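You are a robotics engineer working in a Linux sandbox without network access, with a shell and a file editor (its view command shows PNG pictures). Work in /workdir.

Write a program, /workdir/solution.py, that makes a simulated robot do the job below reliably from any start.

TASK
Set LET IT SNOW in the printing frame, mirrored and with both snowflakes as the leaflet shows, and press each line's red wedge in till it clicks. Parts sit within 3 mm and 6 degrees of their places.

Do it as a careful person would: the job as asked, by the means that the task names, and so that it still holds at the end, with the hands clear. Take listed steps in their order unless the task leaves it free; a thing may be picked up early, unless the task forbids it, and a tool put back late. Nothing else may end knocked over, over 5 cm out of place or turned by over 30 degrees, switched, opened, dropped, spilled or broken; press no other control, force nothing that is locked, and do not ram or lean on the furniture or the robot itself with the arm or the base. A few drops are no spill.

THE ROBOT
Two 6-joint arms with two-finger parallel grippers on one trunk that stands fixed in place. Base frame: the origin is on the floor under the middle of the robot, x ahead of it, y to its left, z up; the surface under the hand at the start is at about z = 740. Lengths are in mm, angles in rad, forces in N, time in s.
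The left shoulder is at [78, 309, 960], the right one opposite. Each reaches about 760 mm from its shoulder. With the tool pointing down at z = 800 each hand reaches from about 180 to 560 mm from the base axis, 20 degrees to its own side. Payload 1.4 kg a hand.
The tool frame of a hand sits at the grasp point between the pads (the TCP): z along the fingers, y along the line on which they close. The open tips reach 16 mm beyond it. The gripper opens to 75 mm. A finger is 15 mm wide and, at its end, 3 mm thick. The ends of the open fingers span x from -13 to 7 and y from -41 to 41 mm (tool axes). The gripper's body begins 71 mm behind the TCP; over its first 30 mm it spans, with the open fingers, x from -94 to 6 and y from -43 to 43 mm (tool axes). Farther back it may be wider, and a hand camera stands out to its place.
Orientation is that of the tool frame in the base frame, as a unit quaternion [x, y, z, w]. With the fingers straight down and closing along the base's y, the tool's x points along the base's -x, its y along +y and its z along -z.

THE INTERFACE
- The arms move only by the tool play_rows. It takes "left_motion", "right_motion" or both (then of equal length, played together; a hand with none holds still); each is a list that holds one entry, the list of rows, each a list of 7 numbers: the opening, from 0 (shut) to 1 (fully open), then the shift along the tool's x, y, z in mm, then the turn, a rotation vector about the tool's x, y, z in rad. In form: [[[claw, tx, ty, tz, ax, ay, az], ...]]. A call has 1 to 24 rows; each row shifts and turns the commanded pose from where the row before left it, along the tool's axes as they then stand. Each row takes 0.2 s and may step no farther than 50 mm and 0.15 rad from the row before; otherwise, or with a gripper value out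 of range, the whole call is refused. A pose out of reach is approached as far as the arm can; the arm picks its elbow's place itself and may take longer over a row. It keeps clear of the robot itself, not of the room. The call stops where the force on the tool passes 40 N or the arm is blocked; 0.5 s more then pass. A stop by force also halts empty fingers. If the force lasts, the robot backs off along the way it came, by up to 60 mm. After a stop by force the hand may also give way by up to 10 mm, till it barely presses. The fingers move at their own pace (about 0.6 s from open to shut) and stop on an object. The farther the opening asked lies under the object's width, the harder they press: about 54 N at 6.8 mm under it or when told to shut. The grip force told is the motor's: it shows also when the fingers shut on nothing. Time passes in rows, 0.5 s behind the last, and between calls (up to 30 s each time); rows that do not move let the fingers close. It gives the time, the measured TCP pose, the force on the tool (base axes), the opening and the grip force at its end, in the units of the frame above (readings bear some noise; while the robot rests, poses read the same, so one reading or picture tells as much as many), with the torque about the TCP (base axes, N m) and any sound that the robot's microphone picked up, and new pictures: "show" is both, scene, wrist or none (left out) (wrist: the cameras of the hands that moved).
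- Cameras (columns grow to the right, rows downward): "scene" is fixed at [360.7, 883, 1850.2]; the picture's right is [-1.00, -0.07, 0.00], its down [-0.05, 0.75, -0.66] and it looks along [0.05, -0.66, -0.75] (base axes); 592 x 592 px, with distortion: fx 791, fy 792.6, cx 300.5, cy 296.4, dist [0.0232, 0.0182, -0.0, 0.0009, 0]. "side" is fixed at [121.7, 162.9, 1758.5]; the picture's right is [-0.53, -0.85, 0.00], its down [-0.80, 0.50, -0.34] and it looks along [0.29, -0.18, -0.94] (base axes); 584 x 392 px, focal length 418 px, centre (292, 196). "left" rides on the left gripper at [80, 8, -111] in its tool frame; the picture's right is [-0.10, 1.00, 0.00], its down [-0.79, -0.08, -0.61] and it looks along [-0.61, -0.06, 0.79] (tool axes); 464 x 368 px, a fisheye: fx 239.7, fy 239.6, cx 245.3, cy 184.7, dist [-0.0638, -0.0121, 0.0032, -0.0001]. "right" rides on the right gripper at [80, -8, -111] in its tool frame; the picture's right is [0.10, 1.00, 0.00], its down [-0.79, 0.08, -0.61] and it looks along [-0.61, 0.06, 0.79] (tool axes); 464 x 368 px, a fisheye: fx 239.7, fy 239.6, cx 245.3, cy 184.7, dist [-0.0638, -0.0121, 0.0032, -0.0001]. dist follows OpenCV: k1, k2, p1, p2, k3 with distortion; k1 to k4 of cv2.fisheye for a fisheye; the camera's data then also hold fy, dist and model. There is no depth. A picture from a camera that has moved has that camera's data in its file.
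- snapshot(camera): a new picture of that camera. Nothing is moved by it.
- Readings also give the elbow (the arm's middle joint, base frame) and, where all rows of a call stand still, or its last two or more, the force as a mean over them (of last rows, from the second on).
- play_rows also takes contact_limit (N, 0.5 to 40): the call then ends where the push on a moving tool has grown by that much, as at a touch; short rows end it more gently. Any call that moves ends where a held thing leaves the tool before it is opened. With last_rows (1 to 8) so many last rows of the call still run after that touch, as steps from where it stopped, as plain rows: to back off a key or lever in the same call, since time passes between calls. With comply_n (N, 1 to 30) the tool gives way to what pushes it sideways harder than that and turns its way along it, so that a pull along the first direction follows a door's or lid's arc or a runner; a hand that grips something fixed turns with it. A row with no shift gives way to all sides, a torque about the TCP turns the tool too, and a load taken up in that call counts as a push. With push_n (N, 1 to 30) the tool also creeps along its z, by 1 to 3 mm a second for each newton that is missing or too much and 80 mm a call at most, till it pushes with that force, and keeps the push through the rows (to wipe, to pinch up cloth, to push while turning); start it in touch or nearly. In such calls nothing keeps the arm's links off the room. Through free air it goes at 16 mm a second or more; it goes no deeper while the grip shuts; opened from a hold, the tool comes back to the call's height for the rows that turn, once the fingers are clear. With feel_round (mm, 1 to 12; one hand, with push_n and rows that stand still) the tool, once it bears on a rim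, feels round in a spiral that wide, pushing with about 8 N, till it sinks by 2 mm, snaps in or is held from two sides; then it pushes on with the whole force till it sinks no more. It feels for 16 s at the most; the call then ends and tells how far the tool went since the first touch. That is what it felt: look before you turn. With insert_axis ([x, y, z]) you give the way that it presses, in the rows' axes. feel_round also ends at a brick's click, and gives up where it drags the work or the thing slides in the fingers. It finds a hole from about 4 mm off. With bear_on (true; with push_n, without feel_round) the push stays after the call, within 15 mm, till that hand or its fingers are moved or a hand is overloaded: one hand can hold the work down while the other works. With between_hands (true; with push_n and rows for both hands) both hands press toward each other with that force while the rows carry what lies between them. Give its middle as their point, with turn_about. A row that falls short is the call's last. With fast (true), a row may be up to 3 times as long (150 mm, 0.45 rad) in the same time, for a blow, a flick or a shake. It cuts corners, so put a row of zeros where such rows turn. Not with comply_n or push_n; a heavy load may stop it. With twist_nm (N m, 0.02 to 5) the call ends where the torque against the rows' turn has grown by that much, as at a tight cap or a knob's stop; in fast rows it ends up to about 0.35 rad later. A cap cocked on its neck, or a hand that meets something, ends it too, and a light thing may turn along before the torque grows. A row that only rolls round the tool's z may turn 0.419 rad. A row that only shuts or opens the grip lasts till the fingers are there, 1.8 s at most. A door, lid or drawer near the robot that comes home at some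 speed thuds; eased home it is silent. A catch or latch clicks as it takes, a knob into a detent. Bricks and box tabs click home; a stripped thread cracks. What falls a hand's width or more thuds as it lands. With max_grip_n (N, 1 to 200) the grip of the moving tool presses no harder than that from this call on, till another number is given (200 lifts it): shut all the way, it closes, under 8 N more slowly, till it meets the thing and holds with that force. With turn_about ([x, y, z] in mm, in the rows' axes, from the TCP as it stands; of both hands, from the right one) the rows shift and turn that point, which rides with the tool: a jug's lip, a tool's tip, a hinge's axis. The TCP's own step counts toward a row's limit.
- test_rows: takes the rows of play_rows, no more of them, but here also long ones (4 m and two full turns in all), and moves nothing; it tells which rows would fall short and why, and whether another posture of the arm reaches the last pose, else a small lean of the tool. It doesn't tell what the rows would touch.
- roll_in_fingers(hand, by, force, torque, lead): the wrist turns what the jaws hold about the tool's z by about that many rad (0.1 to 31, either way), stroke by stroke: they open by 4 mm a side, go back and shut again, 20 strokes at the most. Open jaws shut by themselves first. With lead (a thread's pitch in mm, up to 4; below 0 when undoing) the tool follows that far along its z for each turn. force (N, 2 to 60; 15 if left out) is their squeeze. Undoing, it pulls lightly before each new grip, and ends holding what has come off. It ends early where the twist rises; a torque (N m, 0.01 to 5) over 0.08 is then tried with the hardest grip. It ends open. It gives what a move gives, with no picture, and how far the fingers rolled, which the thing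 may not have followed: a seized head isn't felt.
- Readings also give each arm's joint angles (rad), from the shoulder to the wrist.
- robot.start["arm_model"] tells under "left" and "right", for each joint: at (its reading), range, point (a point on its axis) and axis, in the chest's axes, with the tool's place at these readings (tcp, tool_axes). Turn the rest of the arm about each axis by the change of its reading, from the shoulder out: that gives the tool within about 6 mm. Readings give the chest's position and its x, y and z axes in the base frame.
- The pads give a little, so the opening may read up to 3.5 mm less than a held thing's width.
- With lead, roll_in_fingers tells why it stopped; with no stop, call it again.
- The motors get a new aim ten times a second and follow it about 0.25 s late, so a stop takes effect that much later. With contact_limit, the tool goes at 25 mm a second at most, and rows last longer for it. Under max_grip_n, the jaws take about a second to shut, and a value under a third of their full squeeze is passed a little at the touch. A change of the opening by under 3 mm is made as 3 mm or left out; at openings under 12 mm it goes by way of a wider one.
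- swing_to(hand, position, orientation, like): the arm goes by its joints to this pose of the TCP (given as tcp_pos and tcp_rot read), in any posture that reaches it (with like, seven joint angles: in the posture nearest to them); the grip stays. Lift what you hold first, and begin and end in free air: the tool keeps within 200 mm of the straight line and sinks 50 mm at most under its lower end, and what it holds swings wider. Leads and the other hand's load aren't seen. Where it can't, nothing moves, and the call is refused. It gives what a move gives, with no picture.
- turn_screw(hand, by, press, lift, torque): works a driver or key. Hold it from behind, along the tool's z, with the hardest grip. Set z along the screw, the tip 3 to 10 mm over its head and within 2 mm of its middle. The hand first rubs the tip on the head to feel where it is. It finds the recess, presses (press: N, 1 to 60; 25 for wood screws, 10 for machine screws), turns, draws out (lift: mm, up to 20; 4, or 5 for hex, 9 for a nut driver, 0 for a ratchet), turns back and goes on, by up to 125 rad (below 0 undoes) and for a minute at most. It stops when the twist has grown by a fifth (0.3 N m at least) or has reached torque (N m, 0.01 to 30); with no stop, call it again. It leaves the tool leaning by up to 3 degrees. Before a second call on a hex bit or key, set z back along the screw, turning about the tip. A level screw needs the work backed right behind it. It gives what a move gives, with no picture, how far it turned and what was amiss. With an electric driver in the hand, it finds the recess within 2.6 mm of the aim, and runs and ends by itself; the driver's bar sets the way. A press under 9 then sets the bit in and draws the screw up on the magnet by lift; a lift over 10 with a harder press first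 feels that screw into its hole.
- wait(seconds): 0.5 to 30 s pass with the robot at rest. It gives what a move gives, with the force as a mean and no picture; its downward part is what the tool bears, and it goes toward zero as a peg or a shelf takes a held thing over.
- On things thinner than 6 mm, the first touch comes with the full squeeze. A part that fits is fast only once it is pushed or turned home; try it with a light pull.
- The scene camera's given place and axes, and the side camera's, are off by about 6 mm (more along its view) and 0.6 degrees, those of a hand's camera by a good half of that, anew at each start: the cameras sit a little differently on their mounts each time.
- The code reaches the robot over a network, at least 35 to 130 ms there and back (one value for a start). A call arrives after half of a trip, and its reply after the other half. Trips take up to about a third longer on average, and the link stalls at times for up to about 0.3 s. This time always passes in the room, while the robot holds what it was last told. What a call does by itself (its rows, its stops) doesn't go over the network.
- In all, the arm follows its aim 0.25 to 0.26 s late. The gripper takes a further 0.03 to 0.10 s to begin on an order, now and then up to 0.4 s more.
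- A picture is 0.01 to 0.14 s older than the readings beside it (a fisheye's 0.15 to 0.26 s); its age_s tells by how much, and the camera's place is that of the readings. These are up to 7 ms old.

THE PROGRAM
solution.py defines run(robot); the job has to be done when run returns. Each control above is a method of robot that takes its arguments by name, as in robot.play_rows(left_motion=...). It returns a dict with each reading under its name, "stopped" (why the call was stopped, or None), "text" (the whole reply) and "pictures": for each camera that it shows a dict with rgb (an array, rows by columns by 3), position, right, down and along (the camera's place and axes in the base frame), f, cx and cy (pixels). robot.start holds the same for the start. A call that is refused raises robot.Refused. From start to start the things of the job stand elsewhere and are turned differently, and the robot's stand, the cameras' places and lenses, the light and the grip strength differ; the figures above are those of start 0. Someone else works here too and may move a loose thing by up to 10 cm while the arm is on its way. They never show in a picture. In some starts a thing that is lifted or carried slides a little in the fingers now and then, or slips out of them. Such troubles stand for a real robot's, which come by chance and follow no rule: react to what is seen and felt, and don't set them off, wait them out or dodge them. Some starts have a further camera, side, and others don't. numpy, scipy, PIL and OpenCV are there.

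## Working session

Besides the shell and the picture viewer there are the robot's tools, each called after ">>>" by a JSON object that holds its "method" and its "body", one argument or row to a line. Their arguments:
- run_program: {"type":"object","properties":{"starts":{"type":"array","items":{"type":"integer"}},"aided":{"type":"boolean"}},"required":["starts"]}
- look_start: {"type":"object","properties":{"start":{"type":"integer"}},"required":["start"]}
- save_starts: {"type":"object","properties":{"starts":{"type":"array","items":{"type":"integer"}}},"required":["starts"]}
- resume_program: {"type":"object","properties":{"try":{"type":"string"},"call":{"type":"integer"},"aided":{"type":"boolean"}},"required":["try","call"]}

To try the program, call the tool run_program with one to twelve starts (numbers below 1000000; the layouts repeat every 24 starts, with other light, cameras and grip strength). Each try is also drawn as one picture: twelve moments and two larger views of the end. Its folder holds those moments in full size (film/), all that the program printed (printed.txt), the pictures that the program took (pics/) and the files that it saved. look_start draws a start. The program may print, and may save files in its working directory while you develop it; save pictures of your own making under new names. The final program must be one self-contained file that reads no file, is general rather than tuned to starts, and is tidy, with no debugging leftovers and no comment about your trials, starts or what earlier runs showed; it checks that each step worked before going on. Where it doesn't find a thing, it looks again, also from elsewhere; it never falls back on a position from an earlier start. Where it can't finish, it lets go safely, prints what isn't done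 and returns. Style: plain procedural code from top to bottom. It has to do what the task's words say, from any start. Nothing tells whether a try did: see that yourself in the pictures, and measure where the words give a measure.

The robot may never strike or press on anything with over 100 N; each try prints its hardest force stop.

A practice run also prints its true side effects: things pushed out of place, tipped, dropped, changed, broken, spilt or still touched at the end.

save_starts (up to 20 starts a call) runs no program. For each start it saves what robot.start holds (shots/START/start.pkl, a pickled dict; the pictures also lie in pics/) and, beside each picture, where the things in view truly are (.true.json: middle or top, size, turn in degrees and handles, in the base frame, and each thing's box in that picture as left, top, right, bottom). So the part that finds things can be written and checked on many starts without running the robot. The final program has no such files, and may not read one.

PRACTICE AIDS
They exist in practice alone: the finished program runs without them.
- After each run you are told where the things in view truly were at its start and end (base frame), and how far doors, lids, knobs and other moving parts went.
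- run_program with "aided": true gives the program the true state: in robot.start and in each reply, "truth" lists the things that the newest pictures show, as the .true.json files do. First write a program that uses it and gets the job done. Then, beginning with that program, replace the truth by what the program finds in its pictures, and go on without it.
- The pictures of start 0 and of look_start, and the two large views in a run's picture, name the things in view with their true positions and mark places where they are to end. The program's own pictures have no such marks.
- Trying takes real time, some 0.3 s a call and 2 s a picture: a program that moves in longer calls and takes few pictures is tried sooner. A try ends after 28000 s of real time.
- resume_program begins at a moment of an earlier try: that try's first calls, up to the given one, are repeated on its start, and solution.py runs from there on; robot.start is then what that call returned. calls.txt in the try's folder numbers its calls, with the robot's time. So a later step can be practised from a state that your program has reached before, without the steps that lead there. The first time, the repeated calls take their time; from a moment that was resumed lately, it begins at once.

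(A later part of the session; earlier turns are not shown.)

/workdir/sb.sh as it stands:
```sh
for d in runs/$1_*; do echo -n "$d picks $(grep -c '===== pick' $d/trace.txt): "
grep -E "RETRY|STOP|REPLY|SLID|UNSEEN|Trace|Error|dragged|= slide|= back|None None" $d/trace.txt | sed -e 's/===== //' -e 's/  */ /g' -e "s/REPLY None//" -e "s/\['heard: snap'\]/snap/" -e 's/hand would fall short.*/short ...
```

>>> {"method": "run_program", "body": {
  "starts": [72,73,74,75,76,77,78,79,80,81,82,83]
}}

```text
start 72: the program ran to its end; ended at 874 s after 470 calls; force stops 0; side effects: none; picture: runs/021_start72/film.png
truly, at the start (base frame, mm): printing frame middle [549.0, 32.0, 748.0], turned 3.0 degrees; letter l block middle [446.0, -175.0, 756.0], turned -76.0 degrees; letter e block middle [527.0, 266.0, 756.0], turned 91.0 degrees; letter t block middle [417.0, -301.0, 756.0], turned -73.0 degrees; blank space block middle [466.0, 207.0, 754.0], turned -85.0 degrees; letter i block middle [587.0, 326.0, 756.0], turned 6.0 degrees; letter t block middle [401.0, -247.0, 756.0], turned -71.0 degrees; snowflake block middle [530.0, 210.0, 756.0], turned -88.0 degrees; letter s block middle [523.0, -211.0, 756.0], turned 104.0 degrees; letter n block middle [523.0, 322.0, 756.0], turned -90.0 degrees; letter o block middle [385.0, -194.0, 756.0], turned -75.0 degrees; letter w block middle [590.0, 270.0, 756.0], turned 4.0 degrees; snowflake block middle [462.0, -229.0, 756.0], turned -71.0 degrees; locking wedge middle [539.0, -264.0, 754.0], turned -73.0 degrees; locking wedge middle [463.0, 263.0, 754.0], turned -87.0 degrees; gate post middle [485.0, 535.0, 772.0], turned -90.0 degrees
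truly, at the end (base frame, mm): printing frame middle [549.0, 32.0, 748.0], turned 3.0 degrees; letter l block middle [595.0, 58.0, 758.0], turned 3.0 degrees; letter e block middle [579.0, 58.0, 758.0], turned 3.0 degrees; letter t block middle [518.0, 54.0, 758.0], turned 3.0 degrees; blank space block middle [546.0, 56.0, 756.0], turned 3.0 degrees; letter i block middle [533.0, 55.0, 758.0], turned 3.0 degrees; letter t block middle [561.0, 57.0, 758.0], turned 3.0 degrees; snowflake block middle [611.0, 11.0, 758.0], turned 3.0 degrees; letter s block middle [591.0, 10.0, 758.0], turned -177.0 degrees; letter n block middle [573.0, 9.0, 758.0], turned 3.0 degrees; letter o block middle [553.0, 8.0, 758.0], turned -177.0 degrees; letter w block middle [530.0, 7.0, 758.0], turned 3.0 degrees; snowflake block middle [506.0, 6.0, 758.0], turned 4.0 degrees; locking wedge middle [486.0, 5.0, 756.0], turned 2.0 degrees; locking wedge middle [500.0, 53.0, 756.0], turned 3.0 degrees; shallow type tray middle [462.0, -229.0, 744.0], turned -73.0 degrees
calls 470 cpu 120 {'snapshot': 161, 'test_rows': 34, 'play_rows': 618}

start 73: the program ran to its end; ended at 1201 s after 634 calls; force stops 0; side effects: none; picture: runs/021_start73/film.png
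truly, at the start (base frame, mm): printing frame middle [485.0, -47.0, 748.0], turned -4.0 degrees; letter l block middle [586.0, -268.0, 756.0], turned -108.0 degrees; letter e block middle [570.0, 145.0, 756.0], turned 92.0 degrees; letter t block middle [495.0, -360.0, 756.0], turned -105.0 degrees; blank space block middle [509.0, 85.0, 754.0], turned -84.0 degrees; letter i block middle [631.0, 205.0, 756.0], turned 6.0 degrees; letter t block middle [509.0, -306.0, 756.0], turned -103.0 degrees; snowflake block middle [573.0, 89.0, 756.0], turned -88.0 degrees; letter s block middle [633.0, -339.0, 756.0], turned 72.0 degrees; letter n block middle [567.0, 201.0, 756.0], turned -89.0 degrees; letter o block middle [524.0, -252.0, 756.0], turned -106.0 degrees; letter w block middle [634.0, 149.0, 756.0], turned 4.0 degrees; snowflake block middle [571.0, -322.0, 756.0], turned -103.0 degrees; locking wedge middle [618.0, -393.0, 754.0], turned -105.0 degrees; locking wedge middle [506.0, 141.0, 754.0], turned -87.0 degrees; snowman hat middle [455.0, 555.0, 746.0], turned -90.0 degrees
truly, at the end (base frame, mm): printing frame middle [485.0, -47.0, 748.0], turned -4.0 degrees; letter l block middle [533.0, -26.0, 758.0], turned -4.0 degrees; letter e block middle [517.0, -25.0, 758.0], turned -4.0 degrees; letter t block middle [499.0, -23.0, 758.0], turned -4.0 degrees; blank space block middle [484.0, -22.0, 756.0], turned -4.0 degrees; letter i block middle [471.0, -22.0, 758.0], turned -4.0 degrees; letter t block middle [455.0, -21.0, 758.0], turned -6.0 degrees; snowflake block middle [439.0, -68.0, 758.0], turned 176.0 degrees; letter s block middle [524.0, -73.0, 758.0], turned -4.0 degrees; letter n block middle [505.0, -72.0, 758.0], turned -4.0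 degrees; letter o block middle [486.0, -71.0, 758.0], turned 176.0 degrees; letter w block middle [463.0, -69.0, 758.0], turned -4.0 degrees; snowflake block middle [543.0, -75.0, 758.0], turned 176.0 degrees; locking wedge middle [419.0, -66.0, 756.0], turned 177.0 degrees; locking wedge middle [438.0, -20.0, 756.0], turned -4.0 degrees; snowman hat middle [455.0, 555.0, 746.0], turned -90.0 degrees
calls 634 cpu 231 {'test_rows': 71, 'snapshot': 196, 'play_rows': 788}

start 74: the program ran to its end; ended at 800 s after 460 calls; force stops 0; side effects: none; picture: runs/021_start74/film.png
truly, at the start (base frame, mm): printing frame middle [356.0, 23.0, 748.0], turned 143.0 degrees; letter l block middle [454.0, -167.0, 756.0], turned -98.0 degrees; letter e block middle [420.0, 280.0, 756.0], turned 75.0 degrees; letter t block middle [380.0, -273.0, 756.0], turned -95.0 degrees; blank space block middle [345.0, 240.0, 754.0], turned -101.0 degrees; letter i block middle [496.0, 319.0, 756.0], turned -11.0 degrees; letter t block middle [385.0, -217.0, 756.0], turned -93.0 degrees; snowflake block middle [407.0, 225.0, 756.0], turned -105.0 degrees; letter s block middle [513.0, -229.0, 756.0], turned 82.0 degrees; letter n block middle [433.0, 334.0, 756.0], turned -106.0 degrees; letter o block middle [391.0, -161.0, 756.0], turned -97.0 degrees; letter w block middle [483.0, 265.0, 756.0], turned -13.0 degrees; snowflake block middle [449.0, -223.0, 756.0], turned -93.0 degrees; locking wedge middle [507.0, -285.0, 754.0], turned -96.0 degrees; locking wedge middle [358.0, 295.0, 754.0], turned -104.0 degrees; shallow type tray middle [449.0, -223.0, 744.0], turned -96.0 degrees
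truly, at the end (base frame, mm): printing frame middle [356.0, 23.0, 748.0], turned 143.0 degrees; letter l block middle [304.0, 32.0, 758.0], turned 143.0 degrees; letter e block middle [318.0, 22.0, 758.0], turned 143.0 degrees; letter t block middle [366.0, -14.0, 758.0], turned 143.0 degrees; blank space block middle [344.0, 2.0, 756.0], turned 143.0 degrees; letter i block middle [354.0, -5.0, 758.0], turned -37.0 degrees; letter t block middle [331.0, 11.0, 758.0], turned 143.0 degrees; snowflake block middle [406.0, 16.0, 758.0], turned 144.0 degrees; letter s block middle [338.0, 66.0, 758.0], turned -37.0 degrees; letter n block middle [353.0, 55.0, 758.0], turned 143.0 degrees; letter o block middle [368.0, 43.0, 758.0], turned 143.0 degrees; letter w block middle [387.0, 30.0, 758.0], turned 143.0 degrees; snowflake block middle [322.0, 78.0, 758.0], turned 143.0 degrees; locking wedge middle [381.0, -25.0, 756.0], turned 143.0 degrees; locking wedge middle [422.0, 4.0, 756.0], turned 144.0 degrees; shallow type tray middle [420.0, 280.0, 744.0], turned -104.0 degrees
calls 460 cpu 112 {'snapshot': 152, 'play_rows': 628, 'test_rows': 36}

start 75: the program ran to its end; ended at 799 s after 466 calls; force stops 0; side effects: none; picture: runs/021_start75/film.png
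truly, at the start (base frame, mm): printing frame middle [436.0, -10.0, 748.0], turned -17.0 degrees; letter l block middle [423.0, -246.0, 756.0], turned -94.0 degrees; letter e block middle [374.0, 217.0, 756.0], turned 83.0 degrees; letter t block middle [357.0, -357.0, 756.0], turned -91.0 degrees; blank space block middle [304.0, 168.0, 754.0], turned -93.0 degrees; letter i block middle [443.0, 267.0, 756.0], turned -3.0 degrees; letter t block middle [358.0, -301.0, 756.0], turned -89.0 degrees; snowflake block middle [368.0, 161.0, 756.0], turned -97.0 degrees; letter s block middle [486.0, -304.0, 756.0], turned 86.0 degrees; letter n block middle [379.0, 273.0, 756.0], turned -98.0 degrees; letter o block middle [359.0, -245.0, 756.0], turned -92.0 degrees; letter w block middle [437.0, 211.0, 756.0], turned -5.0 degrees; snowflake block middle [422.0, -302.0, 756.0], turned -88.0 degrees; locking wedge middle [485.0, -360.0, 754.0], turned -91.0 degrees; locking wedge middle [310.0, 223.0, 754.0], turned -96.0 degrees; shallow type tray middle [422.0, -302.0, 744.0], turned -91.0 degrees
truly, at the end (base frame, mm): printing frame middle [436.0, -10.0, 748.0], turned -17.0 degrees; letter l block middle [488.0, 0.0, 758.0], turned -17.0 degrees; letter e block middle [472.0, 4.0, 758.0], turned -17.0 degrees; letter t block middle [414.0, 22.0, 758.0], turned -17.0 degrees; blank space block middle [441.0, 14.0, 756.0], turned -17.0 degrees; letter i block middle [429.0, 17.0, 758.0], turned -17.0 degrees; letter t block middle [456.0, 9.0, 758.0], turned -17.0 degrees; snowflake block middle [387.0, -21.0, 758.0], turned -17.0 degrees; letter s block middle [468.0, -45.0, 758.0], turned -17.0 degrees; letter n block middle [451.0, -40.0, 758.0], turned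 163.0 degrees; letter o block middle [432.0, -34.0, 758.0], turned 163.0 degrees; letter w block middle [410.0, -27.0, 758.0], turned -17.0 degrees; snowflake block middle [487.0, -51.0, 758.0], turned 163.0 degrees; locking wedge middle [397.0, 27.0, 756.0], turned -17.0 degrees; locking wedge middle [368.0, -15.0, 756.0], turned -17.0 degrees; gate post middle [385.0, 485.0, 772.0], turned -90.0 degrees
calls 466 cpu 119 {'test_rows': 34, 'snapshot': 157, 'play_rows': 632}

start 76: the program ran to its end; ended at 1206 s after 720 calls; force stops 0; side effects: none; picture: runs/021_start76/film.png
truly, at the start (base frame, mm): printing frame middle [498.0, -335.0, 748.0], turned 33.0 degrees; letter l block middle [328.0, -457.0, 756.0], turned -126.0 degrees; letter e block middle [698.0, -143.0, 756.0], turned 30.0 degrees; letter t block middle [213.0, -516.0, 756.0], turned -123.0 degrees; blank space block middle [616.0, -117.0, 754.0], turned -146.0 degrees; letter i block middle [779.0, -168.0, 756.0], turned -55.0 degrees; letter t block middle [243.0, -469.0, 756.0], turned -121.0 degrees; snowflake block middle [650.0, -172.0, 756.0], turned -150.0 degrees; letter s block middle [351.0, -539.0, 756.0], turned 54.0 degrees; letter n block middle [745.0, -113.0, 756.0], turned -151.0 degrees; letter o block middle [274.0, -422.0, 756.0], turned -124.0 degrees; letter w block middle [731.0, -197.0, 756.0], turned -58.0 degrees; snowflake block middle [297.0, -504.0, 756.0], turned -121.0 degrees; locking wedge middle [320.0, -586.0, 754.0], turned -123.0 degrees; locking wedge middle [664.0, -88.0, 754.0], turned -148.0 degrees; letter h block middle [381.0, -492.0, 756.0], turned -123.0 degrees
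truly, at the end (base frame, mm): printing frame middle [498.0, -335.0, 748.0], turned 33.0 degrees; letter l block middle [525.0, -289.0, 758.0], turned 33.0 degrees; letter e block middle [511.0, -298.0, 758.0], turned 33.0 degrees; letter t block middle [460.0, -331.0, 758.0], turned 33.0 degrees; blank space block middle [483.0, -316.0, 756.0], turned -147.0 degrees; letter i block middle [473.0, -323.0, 758.0], turned -147.0 degrees; letter t block middle [496.0, -307.0, 758.0], turned 33.0 degrees; snowflake block middle [562.0, -322.0, 758.0], turned -147.0 degrees; letter s block middle [545.0, -333.0, 758.0], turned 33.0 degrees; letter n block middle [530.0, -343.0, 758.0], turned -147.0 degrees; letter o block middle [513.0, -353.0, 758.0], turned -147.0 degrees; letter w block middle [494.0, -366.0, 758.0], turned 33.0 degrees; snowflake block middle [474.0, -379.0, 758.0], turned -147.0 degrees; locking wedge middle [445.0, -341.0, 756.0], turned 33.0 degrees; locking wedge middle [457.0, -390.0, 756.0], turned -146.0 degrees; letter h block middle [381.0, -492.0, 756.0], turned -123.0 degrees
calls 720 cpu 196 {'test_rows': 72, 'snapshot': 203, 'play_rows': 917}

start 77: the program ran to its end; ended at 891 s after 513 calls; force stops 0; side effects: none; picture: runs/021_start77/film.png
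truly, at the start (base frame, mm): printing frame middle [488.0, 20.0, 748.0], turned 78.0 degrees; letter l block middle [434.0, -153.0, 756.0], turned -91.0 degrees; letter e block middle [487.0, 294.0, 756.0], turned 82.0 degrees; letter t block middle [373.0, -267.0, 756.0], turned -88.0 degrees; blank space block middle [418.0, 246.0, 754.0], turned -94.0 degrees; letter i block middle [557.0, 343.0, 756.0], turned -3.0 degrees; letter t block middle [371.0, -211.0, 756.0], turned -86.0 degrees; snowflake block middle [481.0, 239.0, 756.0], turned -98.0 degrees; letter s block middle [499.0, -206.0, 756.0], turned 89.0 degrees; letter n block middle [493.0, 350.0, 756.0], turned -99.0 degrees; letter o block middle [370.0, -155.0, 756.0], turned -89.0 degrees; letter w block middle [551.0, 287.0, 756.0], turned -5.0 degrees; snowflake block middle [435.0, -209.0, 756.0], turned -86.0 degrees; locking wedge middle [501.0, -262.0, 754.0], turned -88.0 degrees; locking wedge middle [424.0, 301.0, 754.0], turned -96.0 degrees; gate post middle [435.0, 535.0, 772.0], turned -90.0 degrees
truly, at the end (base frame, mm): printing frame middle [488.0, 20.0, 748.0], turned 78.0 degrees; letter l block middle [475.0, 71.0, 758.0], turned 78.0 degrees; letter e block middle [471.0, 55.0, 758.0], turned 78.0 degrees; letter t block middle [468.0, 38.0, 758.0], turned 78.0 degrees; blank space block middle [464.0, 23.0, 756.0], turned 78.0 degrees; letter i block middle [462.0, 11.0, 758.0], turned -102.0 degrees; letter t block middle [458.0, -5.0, 758.0], turned 78.0 degrees; snowflake block middle [525.0, 74.0, 758.0], turned 78.0 degrees; letter s block middle [520.0, 55.0, 758.0], turned 78.0 degrees; letter n block middle [517.0, 37.0, 758.0], turned -102.0 degrees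; letter o block middle [513.0, 18.0, 758.0], turned -102.0 degrees; letter w block middle [508.0, -5.0, 758.0], turned 78.0 degrees; snowflake block middle [503.0, -29.0, 758.0], turned -102.0 degrees; locking wedge middle [455.0, -22.0, 756.0], turned 78.0 degrees; locking wedge middle [498.0, -48.0, 756.0], turned -102.0 degrees; gate post middle [435.0, 535.0, 772.0], turned -90.0 degrees
calls 513 cpu 117 {'snapshot': 155, 'play_rows': 647, 'test_rows': 28}

start 78: the program ran to its end; ended at 934 s after 560 calls; force stops 0; side effects: none; picture: runs/021_start78/film.png
truly, at the start (base frame, mm): printing frame middle [393.0, -16.0, 748.0], turned -169.0 degrees; letter l block middle [469.0, -190.0, 756.0], turned -103.0 degrees; letter e block middle [448.0, 275.0, 756.0], turned 91.0 degrees; letter t block middle [387.0, -289.0, 756.0], turned -99.0 degrees; blank space block middle [387.0, 216.0, 754.0], turned -85.0 degrees; letter i block middle [509.0, 334.0, 756.0], turned 6.0 degrees; letter t block middle [396.0, -234.0, 756.0], turned -97.0 degrees; snowflake block middle [451.0, 219.0, 756.0], turned -89.0 degrees; letter s block middle [523.0, -256.0, 756.0], turned 77.0 degrees; letter n block middle [445.0, 331.0, 756.0], turned -90.0 degrees; letter o block middle [406.0, -179.0, 756.0], turned -101.0 degrees; letter w block middle [512.0, 278.0, 756.0], turned 4.0 degrees; snowflake block middle [460.0, -245.0, 756.0], turned -97.0 degrees; locking wedge middle [513.0, -311.0, 754.0], turned -100.0 degrees; locking wedge middle [384.0, 272.0, 754.0], turned -87.0 degrees; shallow type tray middle [460.0, -245.0, 744.0], turned -100.0 degrees
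truly, at the end (base frame, mm): printing frame middle [393.0, -16.0, 748.0], turned -169.0 degrees; letter l block middle [352.0, -49.0, 758.0], turned -169.0 degrees; letter e block middle [368.0, -45.0, 758.0], turned -169.0 degrees; letter t block middle [427.0, -34.0, 758.0], turned -169.0 degrees; blank space block middle [400.0, -39.0, 756.0], turned 11.0 degrees; letter i block middle [412.0, -37.0, 758.0], turned 11.0 degrees; letter t block middle [385.0, -42.0, 758.0], turned -169.0 degrees; snowflake block middle [432.0, 16.0, 758.0], turned 11.0 degrees; letter s block middle [349.0, 0.0, 758.0], turned 11.0 degrees; letter n block middle [367.0, 3.0, 758.0], turned -169.0 degrees; letter o block middle [386.0, 7.0, 758.0], turned -169.0 degrees; letter w block middle [408.0, 12.0, 758.0], turned -169.0 degrees; snowflake block middle [330.0, -4.0, 758.0], turned -169.0 degrees; locking wedge middle [445.0, -31.0, 756.0], turned -169.0 degrees; locking wedge middle [452.0, 19.0, 756.0], turned -169.0 degrees; shallow type tray middle [448.0, 275.0, 744.0], turned -87.0 degrees
calls 560 cpu 132 {'snapshot': 178, 'play_rows': 687, 'test_rows': 44}

start 79: the program ran to its end; ended at 832 s after 461 calls; force stops 0; side effects: none; picture: runs/021_start79/film.png
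truly, at the start (base frame, mm): printing frame middle [430.0, 50.0, 748.0], turned -176.0 degrees; letter l block middle [439.0, -101.0, 756.0], turned -109.0 degrees; letter e block middle [443.0, 328.0, 756.0], turned 120.0 degrees; letter t block middle [346.0, -190.0, 756.0], turned -106.0 degrees; blank space block middle [418.0, 247.0, 754.0], turned -56.0 degrees; letter i block middle [469.0, 409.0, 756.0], turned 34.0 degrees; letter t block middle [362.0, -137.0, 756.0], turned -104.0 degrees; snowflake block middle [472.0, 280.0, 756.0], turned -60.0 degrees; letter s block middle [485.0, -173.0, 756.0], turned 71.0 degrees; letter n block middle [414.0, 375.0, 756.0], turned -61.0 degrees; letter o block middle [378.0, -83.0, 756.0], turned -108.0 degrees; letter w block middle [498.0, 361.0, 756.0], turned 32.0 degrees; snowflake block middle [423.0, -155.0, 756.0], turned -104.0 degrees; locking wedge middle [469.0, -227.0, 754.0], turned -106.0 degrees; locking wedge middle [389.0, 294.0, 754.0], turned -59.0 degrees; shallow type tray middle [423.0, -155.0, 744.0], turned -106.0 degrees
truly, at the end (base frame, mm): printing frame middle [430.0, 50.0, 748.0], turned -176.0 degrees; letter l block middle [385.0, 22.0, 758.0], turned -176.0 degrees; letter e block middle [402.0, 24.0, 758.0], turned -176.0 degrees; letter t block middle [462.0, 28.0, 758.0], turned -176.0 degrees; blank space block middle [434.0, 26.0, 756.0], turned 4.0 degrees; letter i block middle [447.0, 27.0, 758.0], turned 5.0 degrees; letter t block middle [419.0, 25.0, 758.0], turned -176.0 degrees; snowflake block middle [368.0, 69.0, 758.0], turned 4.0 degrees; letter s block middle [388.0, 70.0, 758.0], turned 4.0 degrees; letter n block middle [406.0, 72.0, 758.0],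 turned 4.0 degrees; letter o block middle [426.0, 74.0, 758.0], turned 4.0 degrees; letter w block middle [448.0, 75.0, 758.0], turned -176.0 degrees; snowflake block middle [472.0, 77.0, 758.0], turned -176.0 degrees; locking wedge middle [492.0, 79.0, 756.0], turned -176.0 degrees; locking wedge middle [480.0, 29.0, 756.0], turned 5.0 degrees; shallow type tray middle [443.0, 328.0, 744.0], turned -59.0 degrees
calls 461 cpu 116 {'test_rows': 32, 'snapshot': 155, 'play_rows': 599}

start 80: the program ran to its end; ended at 1002 s after 570 calls; force stops 0; side effects: none; picture: runs/021_start80/film.png
truly, at the start (base frame, mm): printing frame middle [553.0, -20.0, 748.0], turned -12.0 degrees; letter l block middle [588.0, -245.0, 756.0], turned -104.0 degrees; letter e block middle [535.0, 228.0, 756.0], turned 109.0 degrees; letter t block middle [503.0, -342.0, 756.0], turned -101.0 degrees; blank space block middle [495.0, 153.0, 754.0], turned -67.0 degrees; letter i block middle [576.0, 302.0, 756.0], turned 24.0 degrees; letter t block middle [514.0, -287.0, 756.0], turned -99.0 degrees; snowflake block middle [555.0, 175.0, 756.0], turned -71.0 degrees; letter s block middle [639.0, -312.0, 756.0], turned 76.0 degrees; letter n block middle [516.0, 280.0, 756.0], turned -72.0 degrees; letter o block middle [525.0, -232.0, 756.0], turned -103.0 degrees; letter w block middle [595.0, 250.0, 756.0], turned 21.0 degrees; snowflake block middle [577.0, -299.0, 756.0], turned -99.0 degrees; locking wedge middle [628.0, -367.0, 754.0], turned -101.0 degrees; locking wedge middle [476.0, 205.0, 754.0], turned -69.0 degrees; shallow type tray middle [577.0, -299.0, 744.0], turned -101.0 degrees
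truly, at the end (base frame, mm): printing frame middle [553.0, -20.0, 748.0], turned -12.0 degrees; letter l block middle [605.0, -6.0, 758.0], turned -12.0 degrees; letter e block middle [589.0, -3.0, 758.0], turned -12.0 degrees; letter t block middle [527.0, 11.0, 758.0], turned -13.0 degrees; blank space block middle [556.0, 4.0, 756.0], turned -12.0 degrees; letter i block middle [543.0, 7.0, 758.0], turned -13.0 degrees; letter t block middle [571.0, 1.0, 758.0], turned -12.0 degrees; snowflake block middle [505.0, -33.0, 758.0], turned -12.0 degrees; letter s block middle [588.0, -52.0, 758.0], turned -12.0 degrees; letter n block middle [570.0, -48.0, 758.0], turned -12.0 degrees; letter o block middle [551.0, -44.0, 758.0], turned 168.0 degrees; letter w block middle [528.0, -39.0, 758.0], turned -12.0 degrees; snowflake block middle [607.0, -56.0, 758.0], turned 168.0 degrees; locking wedge middle [485.0, -29.0, 756.0], turned 167.0 degrees; locking wedge middle [512.0, 14.0, 756.0], turned -13.0 degrees; shallow type tray middle [535.0, 227.0, 744.0], turned -69.0 degrees
calls 570 cpu 146 {'snapshot': 165, 'play_rows': 700, 'test_rows': 34}

start 81: the program ran to its end; ended at 1043 s after 556 calls; force stops 0; side effects: none; picture: runs/021_start81/film.png
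truly, at the start (base frame, mm): printing frame middle [396.0, 77.0, 748.0], turned 104.0 degrees; letter l block middle [533.0, -136.0, 756.0], turned -96.0 degrees; letter e block middle [501.0, 331.0, 756.0], turned 92.0 degrees; letter t block middle [463.0, -245.0, 756.0], turned -93.0 degrees; blank space block middle [441.0, 271.0, 754.0], turned -84.0 degrees; letter i block middle [561.0, 391.0, 756.0], turned 7.0 degrees; letter t block middle [466.0, -189.0, 756.0], turned -91.0 degrees; snowflake block middle [505.0, 275.0, 756.0], turned -88.0 degrees; letter s block middle [594.0, -196.0, 756.0], turned 84.0 degrees; letter n block middle [497.0, 387.0, 756.0], turned -89.0 degrees; letter o block middle [469.0, -133.0, 756.0], turned -95.0 degrees; letter w block middle [565.0, 335.0, 756.0], turned 4.0 degrees; snowflake block middle [530.0, -192.0, 756.0], turned -91.0 degrees; locking wedge middle [590.0, -252.0, 754.0], turned -93.0 degrees; locking wedge middle [437.0, 327.0, 754.0], turned -86.0 degrees; shallow type tray middle [530.0, -192.0, 744.0], turned -93.0 degrees
truly, at the end (base frame, mm): printing frame middle [396.0, 77.0, 748.0], turned 104.0 degrees; letter l block middle [362.0, 117.0, 758.0], turned 104.0 degrees; letter e block middle [366.0, 101.0, 758.0], turned 104.0 degrees; letter t block middle [370.0, 84.0, 758.0], turned 104.0 degrees; blank space block middle [373.0, 69.0, 756.0], turned 104.0 degrees; letter i block middle [377.0, 57.0, 758.0], turned -76.0 degrees; letter t block middle [380.0, 42.0, 758.0], turned 104.0 degrees; snowflake block middle [405.0, 142.0, 758.0], turned 104.0 degrees; letter s block middle [410.0, 123.0, 758.0], turned -76.0 degrees; letter n block middle [414.0, 105.0, 758.0], turned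 104.0 degrees; letter o block middle [419.0, 86.0, 758.0], turned -76.0 degrees; letter w block middle [424.0, 64.0, 758.0], turned 104.0 degrees; snowflake block middle [430.0, 40.0, 758.0], turned -77.0 degrees; locking wedge middle [435.0, 21.0, 756.0], turned 103.0 degrees; locking wedge middle [385.0, 25.0, 756.0], turned 104.0 degrees; shallow type tray middle [501.0, 331.0, 744.0], turned -86.0 degrees
calls 556 cpu 174 {'play_rows': 726, 'test_rows': 50, 'snapshot': 173}

start 82: the program ran to its end; ended at 1064 s after 582 calls; force stops 0; side effects: none; picture: runs/021_start82/film.png
truly, at the start (base frame, mm): printing frame middle [520.0, 28.0, 748.0], turned 37.0 degrees; letter l block middle [486.0, -200.0, 756.0], turned -79.0 degrees; letter e block middle [523.0, 266.0, 756.0], turned 82.0 degrees; letter t block middle [450.0, -324.0, 756.0], turned -76.0 degrees; blank space block middle [454.0, 217.0, 754.0], turned -94.0 degrees; letter i block middle [593.0, 315.0, 756.0], turned -3.0 degrees; letter t block middle [437.0, -269.0, 756.0], turned -74.0 degrees; snowflake block middle [517.0, 210.0, 756.0], turned -98.0 degrees; letter s block middle [561.0, -239.0, 756.0], turned 101.0 degrees; letter n block middle [529.0, 321.0, 756.0], turned -99.0 degrees; letter o block middle [424.0, -215.0, 756.0], turned -78.0 degrees; letter w block middle [587.0, 259.0, 756.0], turned -5.0 degrees; snowflake block middle [499.0, -254.0, 756.0], turned -74.0 degrees; locking wedge middle [574.0, -294.0, 754.0], turned -76.0 degrees; locking wedge middle [460.0, 272.0, 754.0], turned -96.0 degrees; gate post middle [485.0, 535.0, 772.0], turned -90.0 degrees
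truly, at the end (base frame, mm): printing frame middle [520.0, 28.0, 748.0], turned 37.0 degrees; letter l block middle [544.0, 76.0, 758.0], turned 37.0 degrees; letter e block middle [530.0, 66.0, 758.0], turned 37.0 degrees; letter t block middle [481.0, 29.0, 758.0], turned 37.0 degrees; blank space block middle [504.0, 46.0, 756.0], turned 37.0 degrees; letter i block middle [493.0, 38.0, 758.0], turned 37.0 degrees; letter t block middle [516.0, 55.0, 758.0], turned 37.0 degrees; snowflake block middle [499.0, -17.0, 758.0], turned -143.0 degrees; letter s block middle [567.0, 34.0, 758.0], turned -143.0 degrees; letter n block middle [552.0, 23.0, 758.0], turned -143.0 degrees; letter o block middle [537.0, 11.0, 758.0], turned -143.0 degrees; letter w block middle [518.0, -3.0, 758.0], turned 37.0 degrees; snowflake block middle [583.0, 45.0, 758.0], turned 37.0 degrees; locking wedge middle [484.0, -30.0, 756.0], turned 37.0 degrees; locking wedge middle [468.0, 19.0, 756.0], turned 37.0 degrees; shallow type tray middle [499.0, -254.0, 744.0], turned -76.0 degrees
calls 582 cpu 154 {'snapshot': 169, 'test_rows': 42, 'play_rows': 724}

start 83: the program ran to its end; ended at 987 s after 573 calls; force stops 0; side effects: none; picture: runs/021_start83/film.png
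truly, at the start (base frame, mm): printing frame middle [384.0, -220.0, 748.0], turned 105.0 degrees; letter l block middle [332.0, -407.0, 756.0], turned -146.0 degrees; letter e block middle [620.0, -88.0, 756.0], turned 27.0 degrees; letter t block middle [204.0, -422.0, 756.0], turned -143.0 degrees; blank space block middle [540.0, -59.0, 754.0], turned -149.0 degrees; letter i block middle [700.0, -116.0, 756.0], turned -58.0 degrees; letter t block middle [249.0, -389.0, 756.0], turned -141.0 degrees; snowflake block middle [571.0, -115.0, 756.0], turned -153.0 degrees; letter s block middle [325.0, -492.0, 756.0], turned 34.0 degrees; letter n block middle [669.0, -61.0, 756.0], turned -154.0 degrees; letter o block middle [294.0, -355.0, 756.0], turned -145.0 degrees; letter w block middle [651.0, -144.0, 756.0], turned -60.0 degrees; snowflake block middle [287.0, -440.0, 756.0], turned -141.0 degrees; locking wedge middle [280.0, -525.0, 754.0], turned -143.0 degrees; locking wedge middle [589.0, -32.0, 754.0], turned -151.0 degrees; shallow type tray middle [287.0, -440.0, 744.0], turned -143.0 degrees
truly, at the end (base frame, mm): printing frame middle [384.0, -220.0, 748.0], turned 105.0 degrees; letter l block middle [349.0, -180.0, 758.0], turned 105.0 degrees; letter e block middle [353.0, -196.0, 758.0], turned 105.0 degrees; letter t block middle [369.0, -256.0, 758.0], turned 105.0 degrees; blank space block middle [361.0, -228.0, 756.0], turned 105.0 degrees; letter i block middle [365.0, -240.0, 758.0], turned -75.0 degrees; letter t block middle [358.0, -213.0, 758.0], turned 105.0 degrees; snowflake block middle [418.0, -256.0, 758.0], turned 105.0 degrees; letter s block middle [397.0, -174.0, 758.0], turned -75.0 degrees; letter n block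 middle [401.0, -192.0, 758.0], turned -75.0 degrees; letter o block middle [407.0, -211.0, 758.0], turned 105.0 degrees; letter w block middle [413.0, -233.0, 758.0], turned 105.0 degrees; snowflake block middle [391.0, -155.0, 758.0], turned 105.0 degrees; locking wedge middle [373.0, -272.0, 756.0], turned 105.0 degrees; locking wedge middle [424.0, -276.0, 756.0], turned 105.0 degrees; shallow type tray middle [287.0, -440.0, 744.0], turned -143.0 degrees
calls 573 cpu 174 {'snapshot': 185, 'play_rows': 673, 'test_rows': 58}
```

```bash
cd /workdir && bash sb.sh 021 2>&1 | cut -c1-420; for s in 73 76 81; do echo; echo $s; grep -E "===== pick|--- del" runs/021_start$s/trace.txt | sed -e 's/===== //' -e 's/--- //' | tr '\n' ';'; done
```

```text
runs/021_start72 picks 15: [262]  snap;[464]  snap;
runs/021_start73 picks 22: [364]  snap;[629]  snap;
runs/021_start74 picks 15: [242]  snap;[455]  snap;
runs/021_start75 picks 14: [245]  snap;[444] RETRY;[461]  snap;
runs/021_start76 picks 17: [63] slide tray 1 right [-94.08 152.15 0. 0. 0. 0. ] [1.34];[75] dragged 3.1 [ 0.8 1.1 -1.2] [ 2.18 -2.55 -0.29 -0.26 -0.17 -0.22];[297]  snap;[530] RETRY;[551] RETRY;[571] RETRY;[591] RETRY;[611] RETRY;[631] RETRY;[666]  snap;[670] back tray 1 [156.49 -77.33 0. ];[706] dragged 3.1 [-3.9 -1.7 -0.6] [-1.62 5.08 0.91 0.52 0.15 0.56];[718] back tray 1 [ 4.67 -4.53 -0.02];
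runs/021_start77 picks 17: [269]  snap;[507]  snap;
runs/021_start78 picks 16: [233]  snap;[278] RETRY;[291] RETRY;[304] RETRY;[317] RETRY;[330] RETRY;[489] RETRY;[502] RETRY;[554]  snap;
runs/021_start79 picks 15: [248]  snap;[455]  snap;
runs/021_start80 picks 20: [301]  snap;[564]  snap;
runs/021_start81 picks 19: [290]  snap;[550]  snap;
runs/021_start82 picks 18: [73] SLID 1.5;[275]  snap;[560] RETRY;[572] SLID 3.0;[577]  snap;
runs/021_start83 picks 17: [72] slide tray 1 right [-79.48 21.96 0. 0. 0. 0. ] [1.34];[84] dragged 3.1 [1.5 0.5 1. ] [ 6.43 0.38 2.37 -0.24 -1.37 0.2 ];[303]  snap;[525]  snap;[529] back tray 1 [80.73 16.87 -0.01];[559] dragged 3.1 [-1.5 -0.5 -0.9] [-0.1 2.25 1.59 -0.02 -0.03 0.37];[571] back tray 1 [ 6.95 1.06 -0.02];

73
[57] pick L L10 left 4.9;[80] pick L L16 right 6.3;[100] deliver 5.4 0;[109] pick L L16 right 2.4;[118] deliver 1.2 -1;[136] pick E E3 left 7.5;[150] pick E E20 left 7.2;[159] deliver 5.7 0;[170] pick E E20 right 2.0;[182] deliver 1.0 -1;[200] pick T T15 right 1.3;[210] deliver 0.6 -1;[229] pick _ _5 left 2.9;[251] pick _ _21 left 4.9;[260] deliver 2.4 1;[276] pick I I7 left 3.9;[289] deliver 1.8 1;[304] pick T T12 right 0.9;[316] deliver 0.2 -1;[333] pick # #2 left 1.6;[348] deliver 0.5 1;[368] pick * *14 right 2.3;[380] deliver 0.7 -1;[397] pick S S17 right 5.7;[409] deliver 4.2 0;[418] pick S S17 right 1.2;[428] deliver 0.6 -1;[443] pick N N4 left 6.3;[458] deliver 2.4 1;[474] pick O O13 right 0.6;[487] deliver 0.2 -1;[504] pick W W8 left 4.6;[520] deliver 1.9 1;[536] pick * *6 left 5.7;[545] deliver 4.1 0;[555] pick * *6 right 0.6;[567] deliver 0.0 -1;[582] pick # #18 right 5.0;[599] deliver 3.8 0;[608] pick # #18 right 0.8;[617] deliver 0.2 -1;
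76
[87] pick L L16 right 0.6;[98] deliver 0.4 1;[115] pick E E6 right 1.7;[126] deliver 0.6 1;[142] pick T T11 right 0.5;[153] deliver 0.2 1;[171] pick _ _3 right 0.9;[185] deliver 0.2 1;[200] pick I I9 right 6.1;[210] deliver 4.0 0;[220] pick I I9 right 0.9;[229] deliver 0.4 1;[244] pick T T13 right 0.5;[256] deliver 0.2 1;[273] pick # #18 right 0.8;[284] deliver 0.2 1;[301] pick * *4 right 1.2;[310] deliver 0.6 1;[333] pick S S14 right 0.7;[343] deliver 0.3 1;[361] pick N N7 right 3.6;[382] deliver 1.9 1;[397] pick O O12 right 0.3;[407] deliver 0.2 1;[422] pick W W8 right 4.2;[432] deliver 3.1 0;[441] pick W W8 right 0.0;[451] deliver 0.0 1;[466] pick * *17 right 0.3;[477] deliver 0.0 1;[492] pick # #2 right 1.9;[511] deliver 0.6 1;[535] deliver 0.7 -1;[556] deliver 2.1 1;[576] deliver 2.2 -1;[596] deliver 3.6 1;[616] deliver 3.7 -1;[636] deliver 3.9 0;[645] pick # #2 right 0.8;[654] deliver 0.2 1;
81
[55] pick L L15 right 4.3;[64] deliver 3.8 0;[73] pick L L15 left 0.7;[90] pick L L19 left 5.0;[106] deliver 0.2 1;[123] pick E E7 left 0.0;[132] deliver 0.0 1;[147] pick T T16 right 1.4;[159] deliver 0.7 1;[176] pick _ _3 left 0.4;[188] deliver 0.0 1;[205] pick I I9 left 1.3;[216] deliver 0.2 1;[233] pick T T11 right 1.5;[244] deliver 0.2 1;[260] pick # #2 left 0.3;[271] deliver 0.0 1;[294] pick * *5 left 0.0;[304] deliver 0.0 1;[322] pick S S14 right 5.2;[333] deliver 3.9 0;[342] pick S S14 left 0.7;[355] deliver 0.0 1;[371] pick N N4 left 0.0;[382] deliver 0.0 1;[398] pick O O12 right 3.0;[410] deliver 1.5 1;[427] pick W W6 left 3.8;[442] deliver 3.0 0;[452] pick W W6 left 0.0;[461] deliver 0.0 1;[476] pick * *13 right 1.8;[489] deliver 0.8 1;[504] pick # #17 right 5.5;[515] deliver 4.4 0;[524] pick # #17 left 1.1;[537] deliver 0.6 1;
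```

```bash
cd /workdir && awk -F'[][]' '$2>=505 && $2<=670' runs/021_start76/trace.txt | grep -E "edge|insert|RETRY|held|width|pick off|put" | cut -c1-130 | head -70; echo; awk -F'[][]' '$2>=262 && $2<=345' runs/021_start78/trace.txt | grep -E "edge|insert|RETRY|held|width|pick off|put" | cut -c1-130 | head -50
```

```text
[506] pick off [ 4.42  1.42  4.    0.81  0.26 -0.11]
[507] pick off [ 4.31  1.47  4.12  0.82  0.28 -0.12]
[508] pick off [ 4.19  1.48  4.22  0.83  0.29 -0.13]
[509] pick off [ 4.1   1.48  4.29  0.84  0.3  -0.15]
[510] width 23.1 [4.15 0.   4.26 0.   0.3  0.  ]
[515] insert # over -5.0 entry -1.0 tilt 19 [-0.24  0.46  1.9   0.46  0.15  0.82]
[515] held unseen #2
[522] held #2 0.1 -0.8
[522] edge [-0.44  3.43 15.23] [ 7.41 -0.31  0.05] F [-0.8  -0.32  1.  ]
[523] edge [-1.73  1.5   8.69] [7.07 0.29 0.17] F [-0.25 -0.2   3.5 ]
[525] edge [-1.84 -0.06  2.61] [-0.3   0.35 -0.09] F [0.19 0.11 3.5 ]
[526] edge [-3.14  0.64  1.63] [-0.21  0.56 -0.16] F [ 0.95 -0.74 10.2 ]
[527] edge [-3.37  0.19  0.91] [-0.13  0.78 -0.05] F [ 1.43 -1.28 14.8 ]
[528] edge [-3.71 -0.41 -0.03] [-0.18  0.95 -0.01] F [ 0.01 -1.08 19.6 ]
[529] edge [-6.47 -2.52 -1.71] [-0.44  1.41 -0.06] F [-0.96 -0.57 23.9 ]
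[530] RETRY
[538] insert # over -5.0 entry -1.0 tilt 19 [-0.32  0.62  1.62  0.79  0.34  0.85]
[538] held #2 0.08 -0.1
[543] held #2 0.09 0.2
[543] edge [-1.44  5.93 13.64] [8.42 0.46 0.12] F [ 1.25  1.76 -0.9 ]
[544] edge [-1.18  4.89  7.93] [8.17 0.45 0.13] F [ 0.61 -0.2   2.9 ]
[546] edge [-1.68  0.    2.25] [ 0.41  0.41 -0.14] F [1.21 0.9  5.7 ]
[547] edge [-2.19  0.74  1.22] [ 0.45  0.66 -0.17] F [-0.63  0.42 11.8 ]
[548] edge [-3.28  0.76  0.38] [ 0.49  0.82 -0.24] F [ 0.25  0.16 16.1 ]
[549] edge [-4.48  1.62 -0.27] [ 0.64  1.09 -0.27] F [-0.95  1.29 18.2 ]
[550] edge [-7.9   3.28 -2.37] [ 0.92  1.59 -0.43] F [-1.94 -1.61 23.5 ]
[551] RETRY
[559] insert # over -5.0 entry -0.9 tilt 19 [-0.23  0.45  1.91  0.45  0.15  0.81]
[559] held unseen #2
[563] held #2 0.08 -0.6
[563] edge [-1.67  3.87 13.93] [ 7.94  0.16 -0.09] F [-0.61  0.16  0.5 ]
[564] edge [-3.52  1.97  8.5 ] [ 7.53  0.54 -0.07] F [-0.07 -0.67  3.6 ]
[566] edge [-1.77 -0.01  2.56] [ 0.04  0.55 -0.07] F [ 0.29 -0.66  4.  ]
[567] edge [-2.26  0.22  1.7 ] [ 0.15  0.73 -0.09] F [-0.51  0.69  9.6 ]
[568] edge [-2.92 -0.1   0.95] [ 0.12  0.86 -0.03] F [-0.19 -0.47 15.5 ]
[569] edge [-3.18 -0.65  0.42] [0.1  1.   0.03] F [-0.9 -1.2 19.1]
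[570] edge [-5.04 -1.83 -1.01] [-0.13  1.29 -0.01] F [-0.02 -0.94 23.8 ]
[571] RETRY
[579] insert # over -5.0 entry -0.8 tilt 19 [-0.31  0.62  1.62  0.78  0.34  0.84]
[579] held #2 0.08 -0.1
[583] held unseen #2
[583] edge [-0.67  3.69 17.06] [ 7.75 -0.07  0.04] F [ 0.45  0.41 -1.  ]
[584] edge [-3.    5.83  8.3 ] [8.14 0.62 0.02] F [1.26 1.18 2.8 ]
[586] edge [-1.59 -0.05  2.26] [ 0.07  0.27 -0.28] F [0.14 0.33 4.1 ]
[587] edge [-2.98  0.03  1.25] [ 0.18  0.41 -0.42] F [ 0.42  0.63 10.4 ]
[588] edge [-3.12  0.98  0.36] [ 0.28  0.61 -0.4 ] F [-0.61  0.2  15.3 ]
[589] edge [-4.36  2.   -0.35] [ 0.5   0.91 -0.42] F [-0.42 -0.27 20.4 ]
[590] edge [-6.98  4.01 -2.4 ] [ 0.82  1.42 -0.47] F [ 0.85 -0.4  24.5 ]
[591] RETRY
[599] insert # over -5.0 entry -0.9 tilt 19 [-0.23  0.45  1.91  0.45  0.15  0.81]
[599] held unseen #2
[603] held #2 0.09 -0.8
[603] edge [-1.61  3.39 15.  ] [ 7.83  0.2  -0.07] F [0.52 0.62 0.  ]
[604] edge [-2.48  2.02  4.68] [ 7.71  0.07 -0.05] F [ 0.56 -0.24 -0.3 ]
[606] edge [-1.35 -0.03  2.49] [0.09 0.32 0.04] F [1.72 0.08 3.8 ]
[607] edge [-2.03  0.12  1.81] [ 0.12  0.49 -0.  ] F [ 1.97 -0.08  9.5 ]
[608] edge [-2.88 -0.01  0.85] [ 0.1   0.66 -0.04] F [ 0.94 -0.01 14.8 ]
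[609] edge [-3.56  0.03  0.57] [ 0.11  0.78 -0.03] F [-0.83 -0.18 19.4 ]
[610] edge [-4.6  -1.24 -0.31] [-0.07  1.06  0.01] F [-0.24 -0.92 24.4 ]
[611] RETRY
[619] insert # over -5.0 entry -0.8 tilt 19 [-0.31  0.62  1.62  0.78  0.34  0.84]
[619] held #2 0.07 -0.1
[623] held unseen #2
[623] edge [ 0.02  5.14 16.39] [7.8  0.13 0.05] F [-0.02  0.58 -0.4 ]
[624] edge [-1.94  7.17  8.76] [8.21 0.57 0.09] F [-0.13  0.75  2.3 ]
[626] edge [-1.57 -0.05  2.1 ] [ 0.21  0.48 -0.17] F [-1.08  0.02  5.9 ]
[627] edge [-2.65  0.17  1.3 ] [ 0.32  0.67 -0.26] F [ 0.71  0.93 10.2 ]
[628] edge [-2.63  1.34  0.57] [ 0.31  0.82 -0.13] F [-1.5  -0.26 15.9 ]
[629] edge [-5.41  1.93 -0.89] [ 0.56  1.18 -0.32] F [-2.12 -0.77 20.3 ]
[630] edge [-7.31  3.89 -2.43] [ 0.86  1.56 -0.31] F [-1.04 -0.79 24.5 ]

[266] pick off [ -0.     0.5  -20.52  -0.04  -0.03  -0.04]
[268] pick off [ 0.01  1.9  -1.31  0.39  0.16  0.09]
[269] width 23.3 [-0.03  0.   -1.31 -0.   -0.16  0.  ]
[273] insert S over -2.0 entry -6.4 tilt 0 [ 0.68  0.77  1.37  0.93  0.13 -0.51]
[273] held S9 0.04 1.0
[277] held S9 0.06 1.0
[277] edge [-6.14  3.77 15.16] [ 8.11 -0.08 -0.13] F [ 1.41 -0.04  1.3 ]
[278] edge [-6.98  4.34 10.47] [ 8.01  0.25 -0.01] F [-1.18 -1.52  3.7 ]
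[278] RETRY
[286] insert S over -2.0 entry -5.8 tilt 0 [ 0.76  0.91  1.09  1.22 -0.12 -0.59]
[286] held S9 0.02 1.1
[290] held S9 0.05 0.9
[290] edge [-6.69  4.68 15.94] [7.92 0.21 0.02] F [-0.2  -0.03 -0.6 ]
[291] edge [-5.87  4.63 10.67] [8.07 0.14 0.14] F [-1.07  0.32  3.8 ]
[291] RETRY
[299] insert S over -2.0 entry -5.8 tilt 0 [ 0.68  0.77  1.36  0.94  0.12 -0.51]
[299] held S9 0.03 1.1
[303] held S9 0.07 1.0
[303] edge [-5.69  4.49 14.43] [ 7.95 -0.15 -0.05] F [1.23 0.09 0.2 ]
[304] edge [-5.74  3.93 10.7 ] [7.75 0.14 0.  ] F [-0.76 -0.88  4.1 ]
[304] RETRY
[312] insert S over -2.0 entry -5.8 tilt 0 [ 0.76  0.92  1.09  1.21 -0.12 -0.6 ]
[312] held S9 0.03 1.2
[316] held S9 0.05 0.9
[316] edge [-6.43  4.69 15.52] [ 7.92  0.16 -0.2 ] F [-1.96  0.17  0.1 ]
[317] edge [-5.96  5.04 10.84] [ 8.12 -0.03 -0.07] F [-0.24 -0.95  3.3 ]
[317] RETRY
[325] insert S over -2.0 entry -5.8 tilt 0 [ 0.68  0.77  1.37  0.94  0.12 -0.51]
[325] held S9 0.03 1.0
[329] held S9 0.07 1.0
[329] edge [-5.57  4.52 15.14] [ 8.04 -0.05  0.02] F [ 1.18 -0.2   0.4 ]
[330] edge [-5.24  3.75 10.61] [7.88 0.14 0.04] F [-1.1  -0.52  3.  ]
[330] RETRY
[338] held S9 0.03 1.2
[340] put [ 0.3 -0.4  2.8] [-0.41 -1.11  4.01 -0.25  0.16 -0.12]
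[341] put [-0.5 -1.3  5.6] [-0.02 -1.03  3.86 -0.26  0.19  0.02]
[342] put [0.6 0.  7.4] [-1.31 -1.36  3.45 -0.3   0.27 -0.1 ]
```

```bash
cd /workdir && awk -F'[][]' '($2>=57 && $2<=72) || ($2>=136 && $2<=143) || ($2>=229 && $2<=243)' runs/021_start73/trace.txt | grep -v "tray\|frame" | cut -c1-150 | head -50; echo;  awk -F'[][]' '($2>=73 && $2<=82)' runs/021_start81/trace.txt | grep -v "tray\|frame" | cut -c1-150 | head -20
```

```text
[57] 
HAVE E3 [570.82 138.04 764.5 ] 90
HAVE *6 [572.82  82.53 764.5 ] 91
HAVE I7 [632.16 196.26 764.5 ] 5
HAVE W8 [634.27 140.61 764.5 ] 2
HAVE A9 [636.34  85.3  764.5 ] -85
[57] ===== pick L L10 left 4.9
[60] ident [553.32  23.96 747.63] [('L', 0.04, 0.6, -92, (1.0)), ('T', 0.06, 0.59, -174, (1.0)), ('L', 0.08, 0.63, -2, (1.0)), ('T', 0.09, 0.65, 176, 
[60] part L10 (0.63, 0.03, (25.8), ([ 3.02,  4.52,  5.68,  9.15, -2.35, -2.19]))
[60] part L10 (0.52, 0.07, (19.2), ([ 5.67, -0.47, -4.06,  2.09,  6.35,  3.3 ]))
[62] part L10 (0.61, 0.09, (28.6), ([-1.1 ,  1.07,  8.06,  5.61, -0.17, -0.17]))
[62] part L10 (0.63, 0.05, (35.7), ([-1.54, -0.21, -2.41,  6.05, -8.46, -1.24]))
[62] pick off [ -1.23  -2.33 -25.26  -0.37   0.28  -0.78]
[64] part L10 (0.62, 0.05, (74.6), ([-4.78, -2.71,  8.73,  3.39, -2.81, -0.06]))
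[64] part L10 (0.55, 0.1, (22.1), ([ 6.43, -1.15, -3.6 ,  4.7 , -5.87, -0.54]))
[64] pick off [ 0.57 -2.88 -6.21 -0.6   0.37 -0.22]
[65] part L10 (0.59, 0.05, (390.4), ([-21.88,   1.3 ,  15.46,   3.55,   5.61,   0.41]))
[65] part L10 (0.52, 0.08, (19.4), ([ 8.43, -0.84, -4.34,  2.6 , -2.77, -0.24]))
[65] pick off [ 2.63 -3.16 -7.52 -0.54  0.32 -0.37]
[66] part L10 (0.5, 0.08, (794.5), ([-54.61,   6.35,  28.11,   3.52,  15.03,  -0.46]))
[66] part L10 (0.52, 0.08, (16.8), ([ 6.37, -0.83, -3.27,  2.7 , -4.17, -0.28]))
[66] pick off [ 3.92 -3.42 -8.3  -0.5   0.27 -0.5 ]
[67] part L10 (0.45, 0.08, (963.4), ([-61.32,   7.09,  30.98,   3.45,  16.06,  -0.78]))
[67] part L10 (0.52, 0.08, (14.6), ([ 5.71, -0.82, -2.84,  2.85, -3.96, -0.21]))
[67] pick off [ 4.91 -3.65 -8.85 -0.45  0.22 -0.58]
[68] width 0.0 [ 4.89  0.   -8.85  0.    0.22  0.  ]
[136] part L16 (0.69, 0.04, (1.7), ([-0.27,  0.04,  0.52, -0.16, -0.06, -0.09]))
[136] ===== pick E E3 left 7.5
[141] part E3 (0.38, 0.04, (19.2), ([-9.47,  0.66,  2.04, -4.72,  2.32, -1.03]))
[141] part E3 (0.31, 0.34, (1.6), ([-2.25, -0.81, -1.41,  0.01, -0.87, -0.46]))
[229] part T15 (0.69, 0.06, (1.0), ([-0.22,  0.04,  0.29,  0.09,  0.68,  0.05]))
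[229] ===== pick _ _5 left 2.9
[235] ident [509.24  77.29 743.44] [('_', 0.03, 0.67, 95, (1.0)), ('_', 0.03, 0.67, 94, (1.0)), ('L', 0.11, 0.58, -85, (1.0))]
[235] part _5 (0.67, 0.03, (0.9), ([ 1.48,  0.82, -0.05, -0.46,  0.84,  0.24]))
[237] part _5 (0.51, 0.04, (0.9), ([-0.06, -0.84,  0.77,  0.08,  1.43,  0.11]))
[237] pick off [ -0.38  -0.82 -19.86  -0.19   0.06   0.08]
[241] part _5 (0.38, 0.26, (43.1), ([-4.21, -0.39,  5.42,  0.04, -5.56, -0.22]))
[241] part _5 (0.36, 0.17, (7.4), ([ 1.93, -0.14,  1.8 ,  0.28,  4.98,  0.02]))

[73] part L15 (0.81, 0.04, (0.5), ([ 1.12,  0.25, -1.4 ,  0.06, -1.11, -0.85]))
[73] ===== pick L L15 left 0.7
[79] part L15 (0.24, 0.16, (64.1), ([-19.35, -14.11,  -6.2 ,  -1.27,   1.77,   1.83]))
[79] part L15 (0.11, 0.41, (1.8), ([-1.08,  1.77, -3.4 ,  0.05,  1.34, -0.12]))
```

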